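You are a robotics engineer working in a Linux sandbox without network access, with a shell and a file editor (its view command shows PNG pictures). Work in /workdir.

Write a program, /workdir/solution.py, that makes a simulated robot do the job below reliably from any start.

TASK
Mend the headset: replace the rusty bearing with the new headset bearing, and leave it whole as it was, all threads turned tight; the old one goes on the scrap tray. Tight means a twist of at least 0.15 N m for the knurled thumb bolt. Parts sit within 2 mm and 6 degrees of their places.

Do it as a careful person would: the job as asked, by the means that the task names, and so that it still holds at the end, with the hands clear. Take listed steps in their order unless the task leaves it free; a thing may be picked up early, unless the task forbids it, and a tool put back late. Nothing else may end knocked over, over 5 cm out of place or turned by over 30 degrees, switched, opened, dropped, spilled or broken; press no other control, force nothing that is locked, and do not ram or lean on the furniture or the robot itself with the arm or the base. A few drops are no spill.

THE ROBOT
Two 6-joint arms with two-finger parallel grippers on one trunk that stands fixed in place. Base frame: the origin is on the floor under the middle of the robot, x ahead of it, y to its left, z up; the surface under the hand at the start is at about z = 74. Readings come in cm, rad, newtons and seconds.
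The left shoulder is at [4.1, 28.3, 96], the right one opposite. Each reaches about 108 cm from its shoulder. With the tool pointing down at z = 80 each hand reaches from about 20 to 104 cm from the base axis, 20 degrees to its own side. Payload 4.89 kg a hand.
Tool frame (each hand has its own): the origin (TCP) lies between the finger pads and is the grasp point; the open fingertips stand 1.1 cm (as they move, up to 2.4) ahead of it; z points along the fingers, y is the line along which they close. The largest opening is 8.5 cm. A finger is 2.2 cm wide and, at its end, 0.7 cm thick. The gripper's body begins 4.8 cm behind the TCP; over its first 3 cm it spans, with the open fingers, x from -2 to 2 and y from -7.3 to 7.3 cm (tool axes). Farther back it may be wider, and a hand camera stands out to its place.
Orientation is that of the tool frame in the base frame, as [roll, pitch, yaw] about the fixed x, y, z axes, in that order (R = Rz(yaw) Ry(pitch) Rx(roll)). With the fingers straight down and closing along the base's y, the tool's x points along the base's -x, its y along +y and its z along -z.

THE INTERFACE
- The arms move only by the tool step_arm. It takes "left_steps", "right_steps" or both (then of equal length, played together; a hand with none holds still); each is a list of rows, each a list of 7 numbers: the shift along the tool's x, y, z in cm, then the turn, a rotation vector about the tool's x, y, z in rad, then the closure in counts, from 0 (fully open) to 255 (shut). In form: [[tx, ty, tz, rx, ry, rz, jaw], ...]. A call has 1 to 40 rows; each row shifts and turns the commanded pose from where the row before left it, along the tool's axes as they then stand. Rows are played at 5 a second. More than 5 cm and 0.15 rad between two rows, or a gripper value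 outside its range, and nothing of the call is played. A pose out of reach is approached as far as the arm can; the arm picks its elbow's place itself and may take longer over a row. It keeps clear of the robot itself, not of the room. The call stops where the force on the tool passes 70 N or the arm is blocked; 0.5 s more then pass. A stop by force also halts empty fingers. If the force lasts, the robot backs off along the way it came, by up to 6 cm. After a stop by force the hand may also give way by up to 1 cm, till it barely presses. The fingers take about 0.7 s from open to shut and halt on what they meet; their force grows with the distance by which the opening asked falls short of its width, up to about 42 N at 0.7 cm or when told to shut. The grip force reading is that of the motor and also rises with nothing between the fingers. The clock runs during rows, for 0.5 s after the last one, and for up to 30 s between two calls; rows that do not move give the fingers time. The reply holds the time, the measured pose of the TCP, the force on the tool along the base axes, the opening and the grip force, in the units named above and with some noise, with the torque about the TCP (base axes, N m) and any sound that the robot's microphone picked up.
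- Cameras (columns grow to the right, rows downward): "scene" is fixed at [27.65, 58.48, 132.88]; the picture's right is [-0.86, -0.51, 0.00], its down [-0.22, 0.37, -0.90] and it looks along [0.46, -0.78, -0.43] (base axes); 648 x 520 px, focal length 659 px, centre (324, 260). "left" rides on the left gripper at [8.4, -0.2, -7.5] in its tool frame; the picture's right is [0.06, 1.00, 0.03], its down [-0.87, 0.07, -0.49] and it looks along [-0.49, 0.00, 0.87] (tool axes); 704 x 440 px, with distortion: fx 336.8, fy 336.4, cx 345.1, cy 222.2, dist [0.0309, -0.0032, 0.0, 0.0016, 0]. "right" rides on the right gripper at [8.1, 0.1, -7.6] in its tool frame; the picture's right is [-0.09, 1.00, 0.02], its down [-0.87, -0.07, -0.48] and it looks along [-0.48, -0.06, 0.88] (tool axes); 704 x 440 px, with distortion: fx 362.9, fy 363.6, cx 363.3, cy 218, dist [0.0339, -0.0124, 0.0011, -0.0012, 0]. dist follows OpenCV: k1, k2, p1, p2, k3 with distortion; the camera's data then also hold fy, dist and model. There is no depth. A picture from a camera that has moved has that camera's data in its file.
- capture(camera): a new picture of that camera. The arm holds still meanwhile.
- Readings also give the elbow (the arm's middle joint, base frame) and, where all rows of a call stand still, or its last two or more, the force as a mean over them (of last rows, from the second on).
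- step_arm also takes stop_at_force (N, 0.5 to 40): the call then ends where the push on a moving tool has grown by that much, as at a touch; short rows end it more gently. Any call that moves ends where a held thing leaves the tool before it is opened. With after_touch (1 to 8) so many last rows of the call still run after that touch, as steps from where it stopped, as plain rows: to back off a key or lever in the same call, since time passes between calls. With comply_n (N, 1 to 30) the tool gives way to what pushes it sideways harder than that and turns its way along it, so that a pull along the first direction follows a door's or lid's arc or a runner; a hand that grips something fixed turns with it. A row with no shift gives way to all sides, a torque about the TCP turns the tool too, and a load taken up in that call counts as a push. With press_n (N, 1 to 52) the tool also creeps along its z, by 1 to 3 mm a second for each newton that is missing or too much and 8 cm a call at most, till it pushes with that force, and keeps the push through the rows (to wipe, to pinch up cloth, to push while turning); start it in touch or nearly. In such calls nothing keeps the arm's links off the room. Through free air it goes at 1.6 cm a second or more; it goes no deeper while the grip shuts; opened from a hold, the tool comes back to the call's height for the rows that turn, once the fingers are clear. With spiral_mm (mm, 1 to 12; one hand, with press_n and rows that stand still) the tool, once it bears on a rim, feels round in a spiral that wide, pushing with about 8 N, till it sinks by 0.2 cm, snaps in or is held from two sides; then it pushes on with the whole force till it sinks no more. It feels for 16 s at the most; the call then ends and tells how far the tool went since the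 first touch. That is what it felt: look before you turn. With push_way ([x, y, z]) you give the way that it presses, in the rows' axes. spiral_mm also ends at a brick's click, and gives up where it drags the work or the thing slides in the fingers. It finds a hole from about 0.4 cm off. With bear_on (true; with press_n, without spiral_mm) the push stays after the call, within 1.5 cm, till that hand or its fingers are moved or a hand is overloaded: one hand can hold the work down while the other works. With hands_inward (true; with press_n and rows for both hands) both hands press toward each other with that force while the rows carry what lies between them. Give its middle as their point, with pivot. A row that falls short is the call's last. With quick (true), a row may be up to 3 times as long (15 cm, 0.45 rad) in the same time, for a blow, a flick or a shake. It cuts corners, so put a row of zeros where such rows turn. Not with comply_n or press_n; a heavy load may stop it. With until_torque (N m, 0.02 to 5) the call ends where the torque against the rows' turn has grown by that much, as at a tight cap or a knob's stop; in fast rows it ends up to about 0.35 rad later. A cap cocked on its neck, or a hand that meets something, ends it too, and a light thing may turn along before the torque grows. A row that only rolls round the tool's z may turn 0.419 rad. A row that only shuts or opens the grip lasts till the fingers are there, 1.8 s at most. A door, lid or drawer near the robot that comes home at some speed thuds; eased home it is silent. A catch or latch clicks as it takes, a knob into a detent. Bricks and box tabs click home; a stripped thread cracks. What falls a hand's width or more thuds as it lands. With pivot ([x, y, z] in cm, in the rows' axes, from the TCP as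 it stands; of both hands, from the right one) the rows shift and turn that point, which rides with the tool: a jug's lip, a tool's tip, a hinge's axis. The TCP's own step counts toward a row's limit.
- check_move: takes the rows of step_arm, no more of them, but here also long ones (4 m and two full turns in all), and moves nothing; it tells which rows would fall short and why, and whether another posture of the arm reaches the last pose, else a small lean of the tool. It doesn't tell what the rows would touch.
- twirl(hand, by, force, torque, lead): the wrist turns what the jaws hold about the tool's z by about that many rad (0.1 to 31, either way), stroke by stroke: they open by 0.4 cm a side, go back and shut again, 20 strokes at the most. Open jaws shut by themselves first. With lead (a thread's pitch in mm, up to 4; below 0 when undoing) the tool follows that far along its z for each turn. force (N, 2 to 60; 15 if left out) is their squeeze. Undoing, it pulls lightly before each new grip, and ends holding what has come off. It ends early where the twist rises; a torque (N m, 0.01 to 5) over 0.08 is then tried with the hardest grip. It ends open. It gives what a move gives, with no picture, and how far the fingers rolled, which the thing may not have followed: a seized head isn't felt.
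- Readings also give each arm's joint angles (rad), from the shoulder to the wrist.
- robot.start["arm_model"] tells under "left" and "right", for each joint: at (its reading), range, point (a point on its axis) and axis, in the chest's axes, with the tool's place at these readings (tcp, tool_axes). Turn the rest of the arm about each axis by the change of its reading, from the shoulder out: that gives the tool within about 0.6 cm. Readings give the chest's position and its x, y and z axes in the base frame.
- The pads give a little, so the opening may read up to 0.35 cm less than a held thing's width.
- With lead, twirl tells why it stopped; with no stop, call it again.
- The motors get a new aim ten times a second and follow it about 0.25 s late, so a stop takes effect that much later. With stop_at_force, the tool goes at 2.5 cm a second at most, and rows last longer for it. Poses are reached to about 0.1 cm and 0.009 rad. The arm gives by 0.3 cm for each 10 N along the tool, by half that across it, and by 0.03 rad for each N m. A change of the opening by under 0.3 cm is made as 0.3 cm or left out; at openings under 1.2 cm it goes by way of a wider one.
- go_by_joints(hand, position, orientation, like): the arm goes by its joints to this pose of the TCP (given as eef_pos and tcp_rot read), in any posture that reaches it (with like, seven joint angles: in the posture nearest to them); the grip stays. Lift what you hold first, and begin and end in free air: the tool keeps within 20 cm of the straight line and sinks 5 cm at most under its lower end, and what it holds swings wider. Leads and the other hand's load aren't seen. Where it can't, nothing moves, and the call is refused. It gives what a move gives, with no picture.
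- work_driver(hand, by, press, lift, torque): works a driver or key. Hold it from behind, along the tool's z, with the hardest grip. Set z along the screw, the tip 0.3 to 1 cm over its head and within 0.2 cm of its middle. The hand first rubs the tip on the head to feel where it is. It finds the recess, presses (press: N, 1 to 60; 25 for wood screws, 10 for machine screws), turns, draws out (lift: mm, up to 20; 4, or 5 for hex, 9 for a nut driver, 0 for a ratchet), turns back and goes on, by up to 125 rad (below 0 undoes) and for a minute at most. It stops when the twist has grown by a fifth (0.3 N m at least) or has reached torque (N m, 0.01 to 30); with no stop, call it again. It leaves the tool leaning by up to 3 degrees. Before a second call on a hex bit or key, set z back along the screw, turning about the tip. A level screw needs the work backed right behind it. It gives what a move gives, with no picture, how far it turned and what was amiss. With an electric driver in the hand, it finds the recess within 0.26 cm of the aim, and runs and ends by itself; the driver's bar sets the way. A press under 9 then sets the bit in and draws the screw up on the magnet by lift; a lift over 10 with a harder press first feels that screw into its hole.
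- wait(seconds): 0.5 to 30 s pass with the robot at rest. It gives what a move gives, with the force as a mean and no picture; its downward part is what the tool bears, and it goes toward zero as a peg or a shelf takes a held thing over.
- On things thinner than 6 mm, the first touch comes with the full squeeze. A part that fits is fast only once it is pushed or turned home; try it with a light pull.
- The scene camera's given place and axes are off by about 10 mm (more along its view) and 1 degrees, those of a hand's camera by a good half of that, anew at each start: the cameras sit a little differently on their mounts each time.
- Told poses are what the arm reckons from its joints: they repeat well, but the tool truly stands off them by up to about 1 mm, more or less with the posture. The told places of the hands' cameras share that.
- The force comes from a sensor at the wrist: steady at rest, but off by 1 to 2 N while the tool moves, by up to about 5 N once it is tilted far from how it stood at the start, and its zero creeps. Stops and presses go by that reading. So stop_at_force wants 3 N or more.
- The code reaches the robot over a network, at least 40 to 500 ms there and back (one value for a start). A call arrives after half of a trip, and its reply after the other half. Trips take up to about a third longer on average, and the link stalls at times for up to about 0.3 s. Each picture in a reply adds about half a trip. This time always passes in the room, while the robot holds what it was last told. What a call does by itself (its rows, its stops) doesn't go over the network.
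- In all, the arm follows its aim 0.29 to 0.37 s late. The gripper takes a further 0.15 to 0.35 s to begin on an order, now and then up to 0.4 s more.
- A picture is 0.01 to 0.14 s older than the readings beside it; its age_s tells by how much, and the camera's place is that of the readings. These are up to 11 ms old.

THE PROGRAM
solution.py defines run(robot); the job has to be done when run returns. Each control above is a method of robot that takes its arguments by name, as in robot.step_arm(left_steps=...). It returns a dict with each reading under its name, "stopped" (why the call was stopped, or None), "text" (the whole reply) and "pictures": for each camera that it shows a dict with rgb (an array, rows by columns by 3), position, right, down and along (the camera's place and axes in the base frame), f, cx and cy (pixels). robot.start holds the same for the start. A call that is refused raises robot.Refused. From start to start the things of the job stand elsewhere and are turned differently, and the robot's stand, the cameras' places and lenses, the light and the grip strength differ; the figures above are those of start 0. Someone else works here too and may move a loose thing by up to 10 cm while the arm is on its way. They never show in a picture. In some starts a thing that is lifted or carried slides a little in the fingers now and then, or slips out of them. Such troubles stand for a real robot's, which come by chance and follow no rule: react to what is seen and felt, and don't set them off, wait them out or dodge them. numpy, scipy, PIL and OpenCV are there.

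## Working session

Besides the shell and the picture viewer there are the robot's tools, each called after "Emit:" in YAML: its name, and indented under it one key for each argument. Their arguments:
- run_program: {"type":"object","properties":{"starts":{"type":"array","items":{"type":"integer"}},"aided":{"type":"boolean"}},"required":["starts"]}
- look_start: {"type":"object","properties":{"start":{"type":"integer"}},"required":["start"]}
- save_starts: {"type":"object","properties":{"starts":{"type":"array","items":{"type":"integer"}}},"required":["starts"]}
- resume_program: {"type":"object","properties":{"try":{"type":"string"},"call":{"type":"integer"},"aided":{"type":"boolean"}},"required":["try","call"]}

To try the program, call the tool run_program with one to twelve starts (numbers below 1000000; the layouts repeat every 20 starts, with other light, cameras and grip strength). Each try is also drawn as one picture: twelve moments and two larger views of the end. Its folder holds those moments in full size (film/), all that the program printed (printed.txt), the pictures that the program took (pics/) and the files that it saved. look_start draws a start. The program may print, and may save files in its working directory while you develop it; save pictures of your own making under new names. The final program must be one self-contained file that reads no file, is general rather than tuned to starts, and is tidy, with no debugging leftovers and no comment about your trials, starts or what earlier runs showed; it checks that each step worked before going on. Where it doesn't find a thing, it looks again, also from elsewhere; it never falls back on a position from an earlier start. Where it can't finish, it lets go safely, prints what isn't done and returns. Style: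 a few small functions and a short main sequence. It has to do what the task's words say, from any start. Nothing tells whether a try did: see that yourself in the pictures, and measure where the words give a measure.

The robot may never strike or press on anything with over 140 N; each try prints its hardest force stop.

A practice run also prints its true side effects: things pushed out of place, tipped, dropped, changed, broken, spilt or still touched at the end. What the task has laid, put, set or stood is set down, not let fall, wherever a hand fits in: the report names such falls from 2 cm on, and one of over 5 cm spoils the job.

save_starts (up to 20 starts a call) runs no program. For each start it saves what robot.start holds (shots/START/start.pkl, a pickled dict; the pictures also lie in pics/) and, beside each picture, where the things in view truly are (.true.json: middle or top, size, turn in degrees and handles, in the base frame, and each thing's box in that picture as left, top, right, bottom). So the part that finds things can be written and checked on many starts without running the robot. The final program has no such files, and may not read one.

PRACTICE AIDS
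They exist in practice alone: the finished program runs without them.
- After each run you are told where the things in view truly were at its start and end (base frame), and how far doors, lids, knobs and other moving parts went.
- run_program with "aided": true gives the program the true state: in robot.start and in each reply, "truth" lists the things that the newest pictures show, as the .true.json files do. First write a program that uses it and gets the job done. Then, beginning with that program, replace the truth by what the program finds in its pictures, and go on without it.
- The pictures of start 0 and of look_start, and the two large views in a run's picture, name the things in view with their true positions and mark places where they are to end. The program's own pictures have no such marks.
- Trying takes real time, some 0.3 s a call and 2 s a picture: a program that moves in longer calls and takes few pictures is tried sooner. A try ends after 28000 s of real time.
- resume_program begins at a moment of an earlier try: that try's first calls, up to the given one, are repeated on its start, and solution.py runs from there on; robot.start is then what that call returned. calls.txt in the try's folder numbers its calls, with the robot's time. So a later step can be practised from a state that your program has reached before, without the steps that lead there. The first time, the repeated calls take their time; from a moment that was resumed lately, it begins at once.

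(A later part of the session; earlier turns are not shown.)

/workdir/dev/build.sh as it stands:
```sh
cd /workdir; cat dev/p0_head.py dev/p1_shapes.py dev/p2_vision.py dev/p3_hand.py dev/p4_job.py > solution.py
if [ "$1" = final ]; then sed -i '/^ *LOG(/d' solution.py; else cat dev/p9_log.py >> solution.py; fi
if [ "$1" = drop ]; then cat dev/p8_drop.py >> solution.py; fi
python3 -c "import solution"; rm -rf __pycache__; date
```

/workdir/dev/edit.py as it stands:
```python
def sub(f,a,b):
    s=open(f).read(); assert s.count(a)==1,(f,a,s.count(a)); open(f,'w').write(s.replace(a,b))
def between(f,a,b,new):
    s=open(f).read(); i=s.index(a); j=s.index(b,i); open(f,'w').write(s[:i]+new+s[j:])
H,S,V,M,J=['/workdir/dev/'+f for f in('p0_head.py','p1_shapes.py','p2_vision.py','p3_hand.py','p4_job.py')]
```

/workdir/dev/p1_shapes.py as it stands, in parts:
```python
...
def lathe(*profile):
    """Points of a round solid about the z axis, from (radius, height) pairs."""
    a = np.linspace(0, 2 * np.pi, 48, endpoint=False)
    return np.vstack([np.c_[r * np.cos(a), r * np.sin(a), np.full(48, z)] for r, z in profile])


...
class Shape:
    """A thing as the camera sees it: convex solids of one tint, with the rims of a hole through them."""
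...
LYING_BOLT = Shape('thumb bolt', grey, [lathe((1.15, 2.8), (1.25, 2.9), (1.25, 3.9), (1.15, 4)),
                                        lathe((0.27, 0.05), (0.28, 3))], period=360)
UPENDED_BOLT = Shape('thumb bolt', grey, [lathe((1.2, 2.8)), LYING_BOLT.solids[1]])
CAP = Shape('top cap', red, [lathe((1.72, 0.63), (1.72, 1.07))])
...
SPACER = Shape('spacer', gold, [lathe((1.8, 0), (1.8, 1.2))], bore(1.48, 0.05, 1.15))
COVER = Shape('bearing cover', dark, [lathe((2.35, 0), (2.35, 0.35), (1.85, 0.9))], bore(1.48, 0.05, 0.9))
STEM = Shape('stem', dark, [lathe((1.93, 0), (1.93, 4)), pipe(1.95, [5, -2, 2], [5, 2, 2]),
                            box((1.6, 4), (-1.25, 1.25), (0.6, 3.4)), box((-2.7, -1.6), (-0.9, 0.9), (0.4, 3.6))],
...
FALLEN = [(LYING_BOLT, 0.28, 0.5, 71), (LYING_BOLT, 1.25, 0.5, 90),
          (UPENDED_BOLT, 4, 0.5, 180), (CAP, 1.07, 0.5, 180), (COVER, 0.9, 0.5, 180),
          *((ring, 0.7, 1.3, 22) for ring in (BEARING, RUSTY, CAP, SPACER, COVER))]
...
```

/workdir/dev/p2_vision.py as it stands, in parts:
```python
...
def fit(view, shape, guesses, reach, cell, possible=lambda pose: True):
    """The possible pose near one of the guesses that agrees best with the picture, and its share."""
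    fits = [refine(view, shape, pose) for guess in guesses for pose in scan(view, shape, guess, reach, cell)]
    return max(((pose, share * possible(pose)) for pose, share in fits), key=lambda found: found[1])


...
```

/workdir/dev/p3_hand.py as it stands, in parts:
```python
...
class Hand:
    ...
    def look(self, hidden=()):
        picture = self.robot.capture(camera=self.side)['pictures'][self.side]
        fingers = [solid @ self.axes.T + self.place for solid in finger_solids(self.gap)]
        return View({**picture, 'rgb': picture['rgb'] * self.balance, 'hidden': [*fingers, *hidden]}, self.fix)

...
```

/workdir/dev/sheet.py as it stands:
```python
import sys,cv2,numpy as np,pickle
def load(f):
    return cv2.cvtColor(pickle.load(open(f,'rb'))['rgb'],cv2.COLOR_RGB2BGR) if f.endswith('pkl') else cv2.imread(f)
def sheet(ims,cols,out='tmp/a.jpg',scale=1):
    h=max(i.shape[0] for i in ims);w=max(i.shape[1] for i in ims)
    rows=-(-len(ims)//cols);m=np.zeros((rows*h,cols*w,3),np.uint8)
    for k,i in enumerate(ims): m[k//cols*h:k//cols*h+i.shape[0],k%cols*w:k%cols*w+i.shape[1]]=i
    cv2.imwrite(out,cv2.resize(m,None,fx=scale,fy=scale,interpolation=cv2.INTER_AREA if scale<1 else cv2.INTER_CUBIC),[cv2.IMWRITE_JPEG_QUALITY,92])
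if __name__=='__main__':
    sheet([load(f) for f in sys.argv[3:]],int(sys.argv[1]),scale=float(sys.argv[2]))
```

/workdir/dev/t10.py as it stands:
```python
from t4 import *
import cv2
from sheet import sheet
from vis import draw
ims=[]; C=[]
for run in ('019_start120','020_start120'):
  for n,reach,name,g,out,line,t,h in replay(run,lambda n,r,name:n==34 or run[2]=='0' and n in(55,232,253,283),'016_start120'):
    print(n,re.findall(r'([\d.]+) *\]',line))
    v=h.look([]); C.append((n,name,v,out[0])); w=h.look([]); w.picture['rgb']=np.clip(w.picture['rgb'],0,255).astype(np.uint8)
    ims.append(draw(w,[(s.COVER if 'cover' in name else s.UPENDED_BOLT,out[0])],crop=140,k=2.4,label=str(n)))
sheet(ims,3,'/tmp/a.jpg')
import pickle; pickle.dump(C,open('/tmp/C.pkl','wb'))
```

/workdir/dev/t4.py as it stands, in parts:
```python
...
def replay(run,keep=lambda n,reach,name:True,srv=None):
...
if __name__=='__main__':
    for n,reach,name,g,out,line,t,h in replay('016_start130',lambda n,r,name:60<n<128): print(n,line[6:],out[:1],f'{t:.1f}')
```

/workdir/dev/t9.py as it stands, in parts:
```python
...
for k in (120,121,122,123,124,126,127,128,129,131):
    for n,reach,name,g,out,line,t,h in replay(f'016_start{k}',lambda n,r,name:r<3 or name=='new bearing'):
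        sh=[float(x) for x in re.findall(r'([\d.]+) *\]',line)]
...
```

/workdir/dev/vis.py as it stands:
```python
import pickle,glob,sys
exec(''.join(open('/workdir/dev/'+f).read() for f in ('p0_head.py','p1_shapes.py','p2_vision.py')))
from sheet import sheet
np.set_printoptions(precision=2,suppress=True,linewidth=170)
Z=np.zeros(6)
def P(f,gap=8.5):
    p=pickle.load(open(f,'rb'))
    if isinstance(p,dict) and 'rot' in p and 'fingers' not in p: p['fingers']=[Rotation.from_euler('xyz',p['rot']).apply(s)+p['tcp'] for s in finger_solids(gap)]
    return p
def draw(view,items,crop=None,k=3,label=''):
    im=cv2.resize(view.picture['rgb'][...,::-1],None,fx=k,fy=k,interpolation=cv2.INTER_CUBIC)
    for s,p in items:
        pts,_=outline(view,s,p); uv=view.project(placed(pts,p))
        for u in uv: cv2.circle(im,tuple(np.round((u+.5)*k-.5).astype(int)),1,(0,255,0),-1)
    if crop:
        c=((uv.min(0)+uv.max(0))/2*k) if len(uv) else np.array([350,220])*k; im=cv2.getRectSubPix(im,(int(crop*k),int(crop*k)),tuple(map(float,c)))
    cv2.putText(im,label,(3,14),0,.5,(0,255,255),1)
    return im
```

View /tmp/a.jpg

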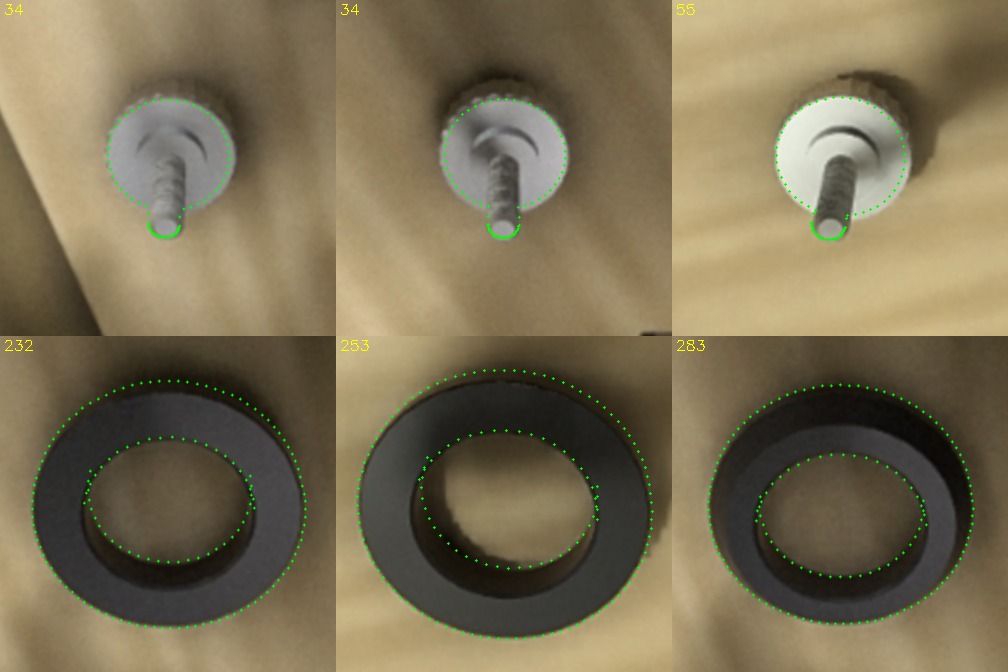

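```bash
cd /workdir/dev && python3 - <<'E'
from edit import *
sub(S,"(2.35, 0.35)","(2.35, 0.15)")
sub(S,"[lathe((1.2, 2.8)), LYING_BOLT.solids[1]]","[lathe((1.23, 2.8)), lathe((0.29, 0), (0.3, 2.8))]")
E
cd ..; bash dev/build.sh; cd dev; python3 t10.py; cat > t8.py <<'E'
from t4 import *
print([re.findall(r'([\d.]+) *\]',line)[-1] for n,reach,name,g,out,line,t,h in replay('016_start130',lambda n,r,name:n in(71,87,99,111,126))])
for k in (120,121,122,123,124,126,127,128,129,131):
    print([(re.findall(r'([\d.]+) *\]',line),(out[0]-g)[:2].round(2).tolist()) for n,reach,name,g,out,line,t,h in replay(f'016_start{k}',lambda n,r,name:r<3 and 'cover' in name)])
E
python3 t8.py
```

```text
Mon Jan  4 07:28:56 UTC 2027
34 ['0.38', '0.38', '0.36', '0.31', '0.91']
34 ['0.4', '0.4', '0.37', '0.28', '0.67']
55 ['0.35', '0.35', '0.32', '0.25', '0.93']
232 ['0.49', '0.49', '0.74', '0.65']
253 ['0.46', '0.42', '0.87', '0.62']
283 ['0.82', '0.82', '0.41', '0.83']
['0.87', '0.83', '0.94', '0.97', '0.81']
[(['0.76', '0.76', '0.45', '0.82'], [0.01, 0.01])]
[(['0.85', '0.85', '0.43', '0.87'], [-0.0, 0.01])]
[(['0.04', '0.78', '0.42', '0.81'], [3.2, -4.24]), (['0.82', '0.82', '0.34', '0.84'], [0.01, 0.03])]
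[(['0.95'], [0.0, 0.05])]
[(['0.72', '0.72', '0.39', '0.78'], [0.02, 0.07])]
[(['0.83', '0.83', '0.36', '0.88'], [-0.0, 0.0])]
[(['0.97'], [-0.0, 0.04])]
[(['0.75', '0.75', '0.43', '0.81'], [-0.0, 0.01])]
[(['0.77', '0.77', '0.46', '0.77'], [0.01, 0.01])]
[(['0.71', '0.71', '0.43', '0.84'], [-0.01, 0.01]), (['0.72', '0.72', '0.43', '0.83'], [0.0, -0.0])]
```

```bash
cd /workdir/dev && python3 - <<'E'
from edit import *
sub(S,"(2.35, 0.15)","(2.35, 0.35)")
sub(S,"STEM = Shape(","UPENDED_COVER = Shape('bearing cover', dark, [lathe((2.35, 0), (2.35, 0.05))], COVER.rims)\nSTEM = Shape(")
sub(S,"(COVER, 0.9, 0.5, 180)","(UPENDED_COVER, 0.9, 0.5, 180)")
E
cd ..; bash dev/build.sh; cd dev; python3 t10.py | tail -3; python3 - <<'E'
from t4 import *
o=[]
for k in (120,121,122,123,124,126,127,128,129,131):
    for n,reach,name,g,out,line,t,h in replay(f'016_start{k}',lambda n,r,name:r<3 and 'cover' in name):
        o.append((re.findall(r'([\d.]+) *\]',line)[0],round(float(s.fit(h.look([]),s.UPENDED_COVER,[np.r_[out[0]+[0,0,.9,0],180]],2,.1)[1]),2)))
print(o)
E
```

```text
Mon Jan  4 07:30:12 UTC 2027
232 ['0.47', '0.47', '0.71', '0.65']
253 ['0.63', '0.58', '0.87', '0.55']
283 ['0.97']
[('0.93', 0.47), ('0.96', 0.46), ('0.04', 0.31), ('0.97', 0.43), ('0.98', 0.37), ('0.85', 0.47), ('0.96', 0.49), ('0.96', 0.4), ('0.95', 0.44), ('0.89', 0.49), ('0.96', 0.43), ('0.95', 0.42)]
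```

```bash
cd /workdir && bash dev/build.sh && grep -c "^def mend" solution.py
```

```text
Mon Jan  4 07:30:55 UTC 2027
1
```

Emit:
run_program:
  starts: [132,133,134,135,136,137,138,139,141,145,150,147]
  aided: false

```text
start 132: the program ran to its end; ended at 1977 s after 668 calls; force stops 0; side effects: none; picture: runs/021_start132/film.png
truly, at the start (base frame, cm): headset bearing middle [74.3, 8.4, 75.8], turned 94.0 degrees; head tube middle [55.6, -4.2, 83.9], turned -93.0 degrees; bearing cover middle [55.5, -5.9, 88.9], turned -93.0 degrees; headset spacer middle [55.5, -5.9, 89.9], turned -93.0 degrees; handlebar stem middle [55.4, -8.0, 92.5], turned -93.0 degrees; top cap middle [55.5, -5.9, 94.5], turned -93.0 degrees; knurled thumb bolt middle [55.5, -5.9, 94.6], turned -93.0 degrees; scrap tray middle [77.7, -1.5, 74.8], turned -88.0 degrees; fork stand middle [55.5, -5.9, 84.5], turned -93.0 degrees
truly, at the end (base frame, cm): headset bearing middle [55.5, -5.9, 79.6], turned 95.0 degrees; head tube middle [55.6, -4.2, 83.9], turned -93.0 degrees; bearing cover middle [55.6, -5.9, 88.9], turned -93.0 degrees; headset spacer middle [55.5, -5.9, 89.9], turned -92.0 degrees; handlebar stem middle [55.4, -8.0, 92.5], turned -93.0 degrees; top cap middle [55.5, -5.9, 94.5], turned -91.0 degrees; knurled thumb bolt middle [55.5, -5.9, 94.6], turned 91.0 degrees; rusty bearing middle [77.4, -1.5, 74.2], turned -168.0 degrees; scrap tray middle [77.7, -1.5, 74.8], turned -88.0 degrees; yellow cycling jersey middle [65.5, -63.3, 77.0], its own corners (two of the hem, then the upper outer ends) [[68.3, -69.1, 73.6], [63.3, -64.4, 73.6], [65.8, -52.6, 73.6], [69.2, -60.6, 73.6]], the middle of its top edge [67.5, -61.5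, 81.2], 17% lying open
The headset is mended.

start 133: the program ran to its end; ended at 1804 s after 776 calls; force stops 0; side effects: none; picture: runs/021_start133/film.png
truly, at the start (base frame, cm): headset bearing middle [79.7, 6.4, 76.2], turned 94.0 degrees; head tube middle [62.8, -4.9, 84.3], turned -106.0 degrees; bearing cover middle [62.3, -6.4, 89.2], turned -106.0 degrees; headset spacer middle [62.3, -6.4, 90.3], turned -106.0 degrees; handlebar stem middle [61.7, -8.5, 92.9], turned -106.0 degrees; top cap middle [62.3, -6.5, 94.8], turned -106.0 degrees; knurled thumb bolt middle [62.3, -6.4, 95.0], turned -106.0 degrees; scrap tray middle [91.6, 11.9, 75.1], turned 135.0 degrees
truly, at the end (base frame, cm): headset bearing middle [62.4, -6.4, 80.0], turned 93.0 degrees; head tube middle [62.9, -4.8, 84.3], turned -107.0 degrees; bearing cover middle [62.3, -6.4, 89.2], turned -107.0 degrees; headset spacer middle [62.4, -6.4, 90.3], turned -107.0 degrees; handlebar stem middle [61.7, -8.5, 92.9], turned -107.0 degrees; top cap middle [62.4, -6.4, 94.8], turned -107.0 degrees; knurled thumb bolt middle [62.3, -6.4, 95.0], turned 74.0 degrees; rusty bearing middle [91.7, 11.7, 74.6], turned -105.0 degrees; scrap tray middle [91.4, 11.7, 75.1], turned 134.0 degrees
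The headset is mended.

start 134: the program ran to its end; ended at 412 s after 116 calls; force stops 0; side effects: none; picture: runs/021_start134/film.png
truly, at the start (base frame, cm): headset bearing middle [74.4, -12.6, 76.9], turned 85.0 degrees; head tube middle [54.4, -22.6, 85.0], turned -104.0 degrees; bearing cover middle [54.0, -24.2, 90.0], turned -104.0 degrees; headset spacer middle [54.0, -24.2, 91.0], turned -104.0 degrees; handlebar stem middle [53.5, -26.3, 93.6], turned -104.0 degrees; top cap middle [54.0, -24.2, 95.6], turned -104.0 degrees; knurled thumb bolt middle [54.0, -24.2, 95.7], turned -104.0 degrees; scrap tray middle [89.5, -9.0, 75.9], turned 28.0 degrees; headset leaflet middle [82.6, -54.1, 87.9], turned -94.0 degrees
truly, at the end (base frame, cm): headset bearing middle [74.4, -12.6, 76.9], turned 85.0 degrees; head tube middle [54.4, -22.6, 85.0], turned -104.0 degrees; bearing cover middle [54.0, -24.2, 90.0], turned -104.0 degrees; headset spacer middle [54.0, -24.2, 91.0], turned -104.0 degrees; handlebar stem middle [40.2, -26.1, 77.8], turned -104.0 degrees; top cap middle [50.3, -40.7, 76.3], turned -104.0 degrees; knurled thumb bolt middle [59.4, -39.9, 78.3], turned 77.0 degrees; scrap tray middle [89.5, -9.0, 75.9], turned 28.0 degrees; fork stand middle [54.0, -24.2, 85.6], turned -104.0 degrees
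The headset is not mended: the stem does not go home.

start 135: the program ran to its end; ended at 1139 s after 557 calls; force stops 0; side effects: none; picture: runs/021_start135/film.png
truly, at the start (base frame, cm): headset bearing middle [77.3, 13.1, 77.1], turned 94.0 degrees; head tube middle [61.8, 1.9, 85.2], turned -84.0 degrees; bearing cover middle [61.9, 0.2, 90.1], turned -84.0 degrees; headset spacer middle [61.9, 0.2, 91.2], turned -84.0 degrees; handlebar stem middle [62.1, -1.9, 93.8], turned -84.0 degrees; top cap middle [61.9, 0.2, 95.7], turned -84.0 degrees; knurled thumb bolt middle [61.9, 0.2, 95.9], turned -84.0 degrees; scrap tray middle [92.8, 16.3, 76.0], turned 171.0 degrees; fork stand middle [61.9, 0.2, 85.7], turned -84.0 degrees; headset board middle [57.8, -2.7, 76.8], turned -74.0 degrees
truly, at the end (base frame, cm): headset bearing middle [77.3, 13.1, 77.1], turned 94.0 degrees; head tube middle [52.3, -20.8, 80.4], turned -85.0 degrees; bearing cover middle [43.0, 7.7, 76.4], turned -84.0 degrees; headset spacer middle [44.6, 0.3, 76.5], turned -84.0 degrees; handlebar stem middle [47.0, -10.0, 77.9], turned -85.0 degrees; top cap middle [61.5, -20.0, 76.5], turned -84.0 degrees; knurled thumb bolt middle [69.8, -16.1, 78.4], turned -87.0 degrees; rusty bearing middle [92.8, 16.3, 75.5], turned -85.0 degrees; scrap tray middle [92.8, 16.4, 76.0], turned 171.0 degrees; yellow cycling jersey middle [69.1, -58.7, 78.2], its own corners (two of the hem, then the upper outer ends) [[72.1, -64.4, 74.9], [67.0, -59.8, 74.9], [69.4, -48.0, 74.9], [72.9, -55.9, 74.8]], the middle of its top edge [71.2, -56.9, 82.4], 17% lying open
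The headset is not mended: the rusty bearing is not on the scrap tray.

start 136: the program ran to its end; ended at 1143 s after 697 calls; force stops 0; side effects: none; picture: runs/021_start136/film.png
truly, at the start (base frame, cm): headset bearing middle [86.6, 8.1, 77.2], turned 92.0 degrees; head tube middle [68.3, -5.9, 85.3], turned -103.0 degrees; bearing cover middle [67.9, -7.5, 90.3], turned -103.0 degrees; headset spacer middle [67.9, -7.5, 91.3], turned -103.0 degrees; handlebar stem middle [67.5, -9.6, 93.9], turned -103.0 degrees; top cap middle [67.9, -7.5, 95.9], turned -103.0 degrees; knurled thumb bolt middle [67.9, -7.5, 96.0], turned -103.0 degrees; scrap tray middle [99.7, 7.6, 76.2], turned 125.0 degrees
truly, at the end (base frame, cm): headset bearing middle [86.6, 8.1, 77.2], turned 92.0 degrees; head tube middle [55.9, -22.4, 80.6], turned -102.0 degrees; headset spacer middle [53.9, -0.1, 76.7], turned -103.0 degrees; handlebar stem middle [53.6, -10.7, 78.1], turned -102.0 degrees; top cap middle [65.0, -23.9, 76.6], turned -103.0 degrees; knurled thumb bolt middle [74.1, -22.4, 78.6], turned -106.0 degrees; rusty bearing middle [99.1, 6.5, 75.6], turned -118.0 degrees; scrap tray middle [98.8, 6.8, 76.2], turned 122.0 degrees
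The headset is not mended: the rusty bearing is not on the scrap tray.

start 137: the program ran to its end; ended at 1393 s after 428 calls; force stops 0; side effects: none; picture: runs/021_start137/film.png
truly, at the start (base frame, cm): headset bearing middle [71.9, 4.2, 75.5], turned 93.0 degrees; head tube middle [53.2, -8.2, 83.6], turned -71.0 degrees; bearing cover middle [53.7, -9.8, 88.5], turned -71.0 degrees; headset spacer middle [53.7, -9.8, 89.6], turned -71.0 degrees; handlebar stem middle [54.4, -11.8, 92.2], turned -71.0 degrees; top cap middle [53.8, -9.8, 94.1], turned -71.0 degrees; knurled thumb bolt middle [53.7, -9.8, 94.3], turned -71.0 degrees; scrap tray middle [84.2, 13.1, 74.5], turned -171.0 degrees; headset leaflet middle [85.3, -34.9, 86.4], turned -76.0 degrees; fork stand middle [53.7, -9.8, 84.2], turned -71.0 degrees
truly, at the end (base frame, cm): headset bearing middle [71.9, 4.2, 75.5], turned 93.0 degrees; head tube middle [41.1, -27.2, 78.9], turned -71.0 degrees; bearing cover middle [39.7, 2.6, 74.8], turned -71.0 degrees; headset spacer middle [39.3, -4.9, 75.0], turned -65.0 degrees; handlebar stem middle [40.3, -15.5, 76.4], turned -71.0 degrees; top cap middle [51.1, -28.6, 74.9], turned -71.0 degrees; knurled thumb bolt middle [60.0, -26.7, 76.9], turned 110.0 degrees; rusty bearing middle [84.5, 12.8, 73.9], turned -70.0 degrees; scrap tray middle [84.3, 13.1, 74.5], turned -171.0 degrees; yellow cycling jersey middle [61.4, -67.2, 76.7], its own corners (two of the hem, then the upper outer ends) [[64.2, -73.1, 73.3], [59.2, -68.3, 73.3], [62.1, -56.6, 73.3], [65.3, -64.6, 73.3]], the middle of its top edge [63.5, -65.5, 80.8], 17% lying open
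The headset is not mended: the rusty bearing is not on the scrap tray.

start 138: the program ran to its end; ended at 1822 s after 530 calls; force stops 0; side effects: none; picture: runs/021_start138/film.png
truly, at the start (base frame, cm): headset bearing middle [79.2, 7.6, 77.1], turned 85.0 degrees; head tube middle [59.0, -4.3, 85.1], turned -88.0 degrees; bearing cover middle [59.0, -6.0, 90.1], turned -88.0 degrees; headset spacer middle [59.0, -6.0, 91.1], turned -88.0 degrees; handlebar stem middle [59.1, -8.1, 93.7], turned -88.0 degrees; top cap middle [59.0, -6.0, 95.7], turned -88.0 degrees; knurled thumb bolt middle [59.0, -6.0, 95.8], turned -88.0 degrees; scrap tray middle [76.8, 24.6, 76.0], turned -95.0 degrees; fork stand middle [59.0, -6.0, 85.7], turned -88.0 degrees
truly, at the end (base frame, cm): headset bearing middle [79.2, 7.6, 77.1], turned 85.0 degrees; head tube middle [45.4, -20.9, 80.4], turned -88.0 degrees; bearing cover middle [44.2, 9.2, 76.3], turned -88.0 degrees; headset spacer middle [43.8, 1.7, 76.5], turned -88.0 degrees; handlebar stem middle [43.9, -8.9, 77.9], turned -89.0 degrees; top cap middle [54.9, -22.3, 76.4], turned -87.0 degrees; knurled thumb bolt middle [63.8, -20.7, 78.4], turned 91.0 degrees; rusty bearing middle [76.9, 24.5, 75.4], turned -88.0 degrees; scrap tray middle [76.8, 24.6, 76.0], turned -95.0 degrees; yellow cycling jersey middle [66.2, -63.4, 78.2], its own corners (two of the hem, then the upper outer ends) [[68.7, -69.4, 74.8], [63.9, -64.4, 74.8], [67.2, -52.9, 74.8], [70.1, -61.0, 74.8]], the middle of its top edge [68.3, -61.9, 82.4], 17% lying open
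The headset is not mended: the rusty bearing is not on the scrap tray.

start 139: the program ran to its end; ended at 1051 s after 564 calls; force stops 0; side effects: none; picture: runs/021_start139/film.png
truly, at the start (base frame, cm): headset bearing middle [69.8, -14.2, 75.5], turned 84.0 degrees; head tube middle [50.6, -20.1, 83.6], turned -87.0 degrees; bearing cover middle [50.7, -21.7, 88.5], turned -87.0 degrees; headset spacer middle [50.7, -21.7, 89.6], turned -87.0 degrees; handlebar stem middle [50.8, -23.9, 92.2], turned -87.0 degrees; top cap middle [50.7, -21.7, 94.1], turned -87.0 degrees; knurled thumb bolt middle [50.7, -21.7, 94.3], turned -87.0 degrees; scrap tray middle [86.7, -8.0, 74.4], turned 117.0 degrees
truly, at the end (base frame, cm): headset bearing middle [69.8, -14.2, 75.5], turned 84.0 degrees; head tube middle [34.3, -37.6, 78.8], turned -87.0 degrees; bearing cover middle [38.9, -7.9, 74.8], turned -86.0 degrees; headset spacer middle [37.1, -15.2, 74.9], turned -87.0 degrees; handlebar stem middle [35.8, -25.7, 76.3], turned -87.0 degrees; top cap middle [43.9, -40.6, 74.9], turned -87.0 degrees; knurled thumb bolt middle [52.9, -40.8, 76.8], turned -87.0 degrees; rusty bearing middle [86.7, -8.5, 73.9], turned -87.0 degrees; scrap tray middle [86.6, -8.1, 74.4], turned 117.0 degrees; fork stand middle [50.7, -21.7, 84.1], turned -87.0 degrees
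The headset is not mended: the rusty bearing is not on the scrap tray.

start 141: the program ran to its end; ended at 1651 s after 427 calls; force stops 0; side effects: short stem on the floor; picture: runs/021_start141/film.png
truly, at the start (base frame, cm): headset bearing middle [74.0, -9.9, 75.8], turned 89.0 degrees; head tube middle [52.5, -21.7, 83.9], turned -77.0 degrees; bearing cover middle [52.8, -23.3, 88.8], turned -77.0 degrees; headset spacer middle [52.8, -23.3, 89.8], turned -77.0 degrees; handlebar stem middle [53.3, -25.4, 92.4], turned -77.0 degrees; top cap middle [52.8, -23.3, 94.4], turned -77.0 degrees; knurled thumb bolt middle [52.8, -23.3, 94.5], turned -77.0 degrees; scrap tray middle [95.2, -7.1, 74.7], turned -178.0 degrees
truly, at the end (base frame, cm): headset bearing middle [52.8, -23.3, 79.6], turned 88.0 degrees; head tube middle [52.5, -21.7, 83.9], turned -79.0 degrees; bearing cover middle [52.8, -23.3, 88.8], turned -79.0 degrees; headset spacer middle [52.8, -23.3, 89.9], turned -77.0 degrees; top cap middle [48.6, -42.6, 75.2], turned -77.0 degrees; knurled thumb bolt middle [57.8, -41.6, 77.1], turned -111.0 degrees; rusty bearing middle [95.1, -7.3, 74.2], turned -79.0 degrees; scrap tray middle [95.2, -7.1, 74.7], turned -178.0 degrees; fork stand middle [52.8, -23.3, 84.4], turned -77.0 degrees
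The headset is not mended: the stem was not found.

start 145: the program ran to its end; ended at 1242 s after 569 calls; force stops 0; side effects: none; picture: runs/021_start145/film.png
truly, at the start (base frame, cm): headset bearing middle [76.9, 3.6, 77.0], turned 87.0 degrees; head tube middle [56.7, -5.8, 85.0], turned -79.0 degrees; bearing cover middle [57.0, -7.5, 90.0], turned -79.0 degrees; headset spacer middle [57.0, -7.5, 91.0], turned -79.0 degrees; handlebar stem middle [57.4, -9.6, 93.6], turned -79.0 degrees; top cap middle [57.0, -7.5, 95.6], turned -79.0 degrees; knurled thumb bolt middle [57.0, -7.5, 95.7], turned -79.0 degrees; scrap tray middle [88.4, 8.1, 75.9], turned 150.0 degrees; fork stand middle [57.0, -7.5, 85.6], turned -79.0 degrees
truly, at the end (base frame, cm): headset bearing middle [76.9, 3.6, 77.0], turned 87.0 degrees; head tube middle [43.4, -24.3, 80.3], turned -80.0 degrees; bearing cover middle [44.7, 5.7, 76.2], turned -79.0 degrees; headset spacer middle [43.7, -1.8, 76.4], turned -79.0 degrees; handlebar stem middle [43.7, -12.3, 77.8], turned -79.0 degrees; top cap middle [53.3, -26.4, 76.3], turned -78.0 degrees; knurled thumb bolt middle [62.2, -25.5, 78.3], turned -78.0 degrees; rusty bearing middle [88.7, 7.9, 75.3], turned -79.0 degrees; scrap tray middle [88.3, 8.1, 75.9], turned 151.0 degrees; yellow cycling jersey middle [59.7, -66.5, 78.1], its own corners (two of the hem, then the upper outer ends) [[61.9, -72.6, 74.7], [57.4, -67.4, 74.7], [61.3, -56.0, 74.7], [63.8, -64.3, 74.7]], the middle of its top edge [62.0, -65.1, 82.3], 17% lying open
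The headset is not mended: the rusty bearing is not on the scrap tray.

start 150: the program ran to its end; ended at 1186 s after 567 calls; force stops 0; side effects: none; picture: runs/021_start150/film.png
truly, at the start (base frame, cm): headset bearing middle [82.9, 5.8, 75.7], turned 88.0 degrees; head tube middle [64.8, -4.0, 83.8], turned -74.0 degrees; bearing cover middle [65.2, -5.6, 88.7], turned -74.0 degrees; headset spacer middle [65.2, -5.6, 89.8], turned -74.0 degrees; handlebar stem middle [65.8, -7.6, 92.4], turned -74.0 degrees; top cap middle [65.3, -5.6, 94.3], turned -74.0 degrees; knurled thumb bolt middle [65.2, -5.6, 94.5], turned -74.0 degrees; scrap tray middle [93.7, 14.9, 74.6], turned 92.0 degrees
truly, at the end (base frame, cm): headset bearing middle [82.9, 5.8, 75.7], turned 88.0 degrees; head tube middle [51.2, -23.8, 79.0], turned -73.0 degrees; bearing cover middle [50.3, 6.3, 75.0], turned -75.0 degrees; headset spacer middle [49.9, -1.3, 75.1], turned -74.0 degrees; handlebar stem middle [50.6, -11.8, 76.5], turned -74.0 degrees; top cap middle [61.2, -25.1, 75.1], turned -74.0 degrees; knurled thumb bolt middle [70.1, -23.4, 77.0], turned 107.0 degrees; rusty bearing middle [93.6, 15.1, 74.1], turned -68.0 degrees; scrap tray middle [93.7, 14.9, 74.6], turned 92.0 degrees
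The headset is not mended: the rusty bearing is not on the scrap tray.

start 147: the program ran to its end; ended at 1210 s after 573 calls; force stops 0; side effects: none; picture: runs/021_start147/film.png
truly, at the start (base frame, cm): headset bearing middle [76.4, -1.6, 76.3], turned 90.0 degrees; head tube middle [58.9, -8.6, 84.4], turned -64.0 degrees; bearing cover middle [59.6, -10.1, 89.3], turned -64.0 degrees; headset spacer middle [59.6, -10.1, 90.4], turned -64.0 degrees; handlebar stem middle [60.6, -12.1, 93.0], turned -64.0 degrees; top cap middle [59.6, -10.1, 94.9], turned -64.0 degrees; knurled thumb bolt middle [59.6, -10.1, 95.1], turned -64.0 degrees; scrap tray middle [91.0, 6.6, 75.2], turned -42.0 degrees; fork stand middle [59.6, -10.1, 84.9], turned -64.0 degrees
truly, at the end (base frame, cm): headset bearing middle [76.4, -1.6, 76.3], turned 90.0 degrees; head tube middle [49.4, -31.4, 79.6], turned -64.0 degrees; bearing cover middle [42.9, -1.9, 75.6], turned -64.0 degrees; headset spacer middle [43.8, -9.3, 75.7], turned -64.0 degrees; handlebar stem middle [46.4, -19.6, 77.1], turned -65.0 degrees; top cap middle [59.2, -30.8, 75.7], turned -63.0 degrees; knurled thumb bolt middle [67.9, -27.6, 77.6], turned 118.0 degrees; rusty bearing middle [90.7, 6.0, 74.7], turned -66.0 degrees; scrap tray middle [90.5, 6.0, 75.2], turned -42.0 degrees
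The headset is not mended: the rusty bearing is not on the scrap tray.
```

```bash
cd /workdir; for d in runs/021*; do echo "== ${d:14}"; grep -E "TROUBLE|NEED" $d/log.txt | cut -c1-100 | head -8; grep " grip " $d/log.txt | grep -v "\[ *-\?0\. *-\?0\.\]\|\[ *-\?0\. *39\.\]\|stem\|tube" | cut -c1-60 | head -3; done
```

```text
== 132
258 NEED the rusty bearing was not found
343 NEED the rusty bearing was not found
433 NEED the rusty bearing was not found
== 133
== 134
96 TROUBLE the stem does not go home 
98 TROUBLE the stem does not go home 
100 TROUBLE the stem does not go home 
102 TROUBLE the stem does not go home 
104 TROUBLE the stem does not go home 
106 TROUBLE the stem does not go home 
108 TROUBLE the stem does not go home 
== 135
== 136
247 grip rusty bearing [-15.  39.] [ 0.02 -0.06 -0.08]
331 grip rusty bearing [-15.  39.] [-0.    0.04  0.03]
415 grip rusty bearing [-15.  39.] [ 0.04 -0.02 -0.01]
== 137
== 138
231 NEED the rusty bearing was not found
286 NEED the rusty bearing was not found
341 NEED the rusty bearing was not found
396 NEED the rusty bearing was not found
458 NEED the rusty bearing was not found
510 NEED the rusty bearing was not found
== 139
15 NEED the top of the headset is not where it was expected
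== 141
316 TROUBLE the stem slipped out of the hand 
333 NEED the stem was not found
333 TROUBLE the stem was not found 
350 NEED the stem was not found
350 TROUBLE the stem was not found 
367 NEED the stem was not found
367 TROUBLE the stem was not found 
389 NEED the stem was not found
== 145
15 NEED the top of the headset is not where it was expected
== 147
== 150
```

```bash
cd /workdir; ls; ls dev; wc -l dev/p*.py solution.py; ls runs 2>/dev/null | tail -30
```

```text
dev
pics
runs
shots
solution.py
start0
tmp
base.py
build.sh
cam.py
e1.py
e2.py
e3.py
e4.py
e5.py
e6.py
e7.py
e8.py
e9.py
edit.py
ev.py
old
old2
p0_head.py
p1_shapes.py
p2_vision.py
p3_hand.py
p4_job.py
p8_drop.py
p9_log.py
pics.py
resume.py
sheet.py
slides.py
slips.py
sol_010.py
sol_016.py
sol_x1.py
t1.py
t10.py
t2.py
t3.py
t4.py
t5.py
t6.py
t7.py
t8.py
t9.py
tl.py
tr.py
vis.py
x1.py
   18 dev/p0_head.py
  143 dev/p1_shapes.py
  173 dev/p2_vision.py
  150 dev/p3_hand.py
  458 dev/p4_job.py
   30 dev/p8_drop.py
   33 dev/p9_log.py
   19 dev/pics.py
  975 solution.py
 1999 total
014_start102
015_start102
016_start120
016_start121
016_start122
016_start123
016_start124
016_start125
016_start126
016_start127
016_start128
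016_start129
016_start130
016_start131
017_start120
018_start120
019_start120
020_start120
021_start132
021_start133
021_start134
021_start135
021_start136
021_start137
021_start138
021_start139
021_start141
021_start145
021_start147
021_start150
```

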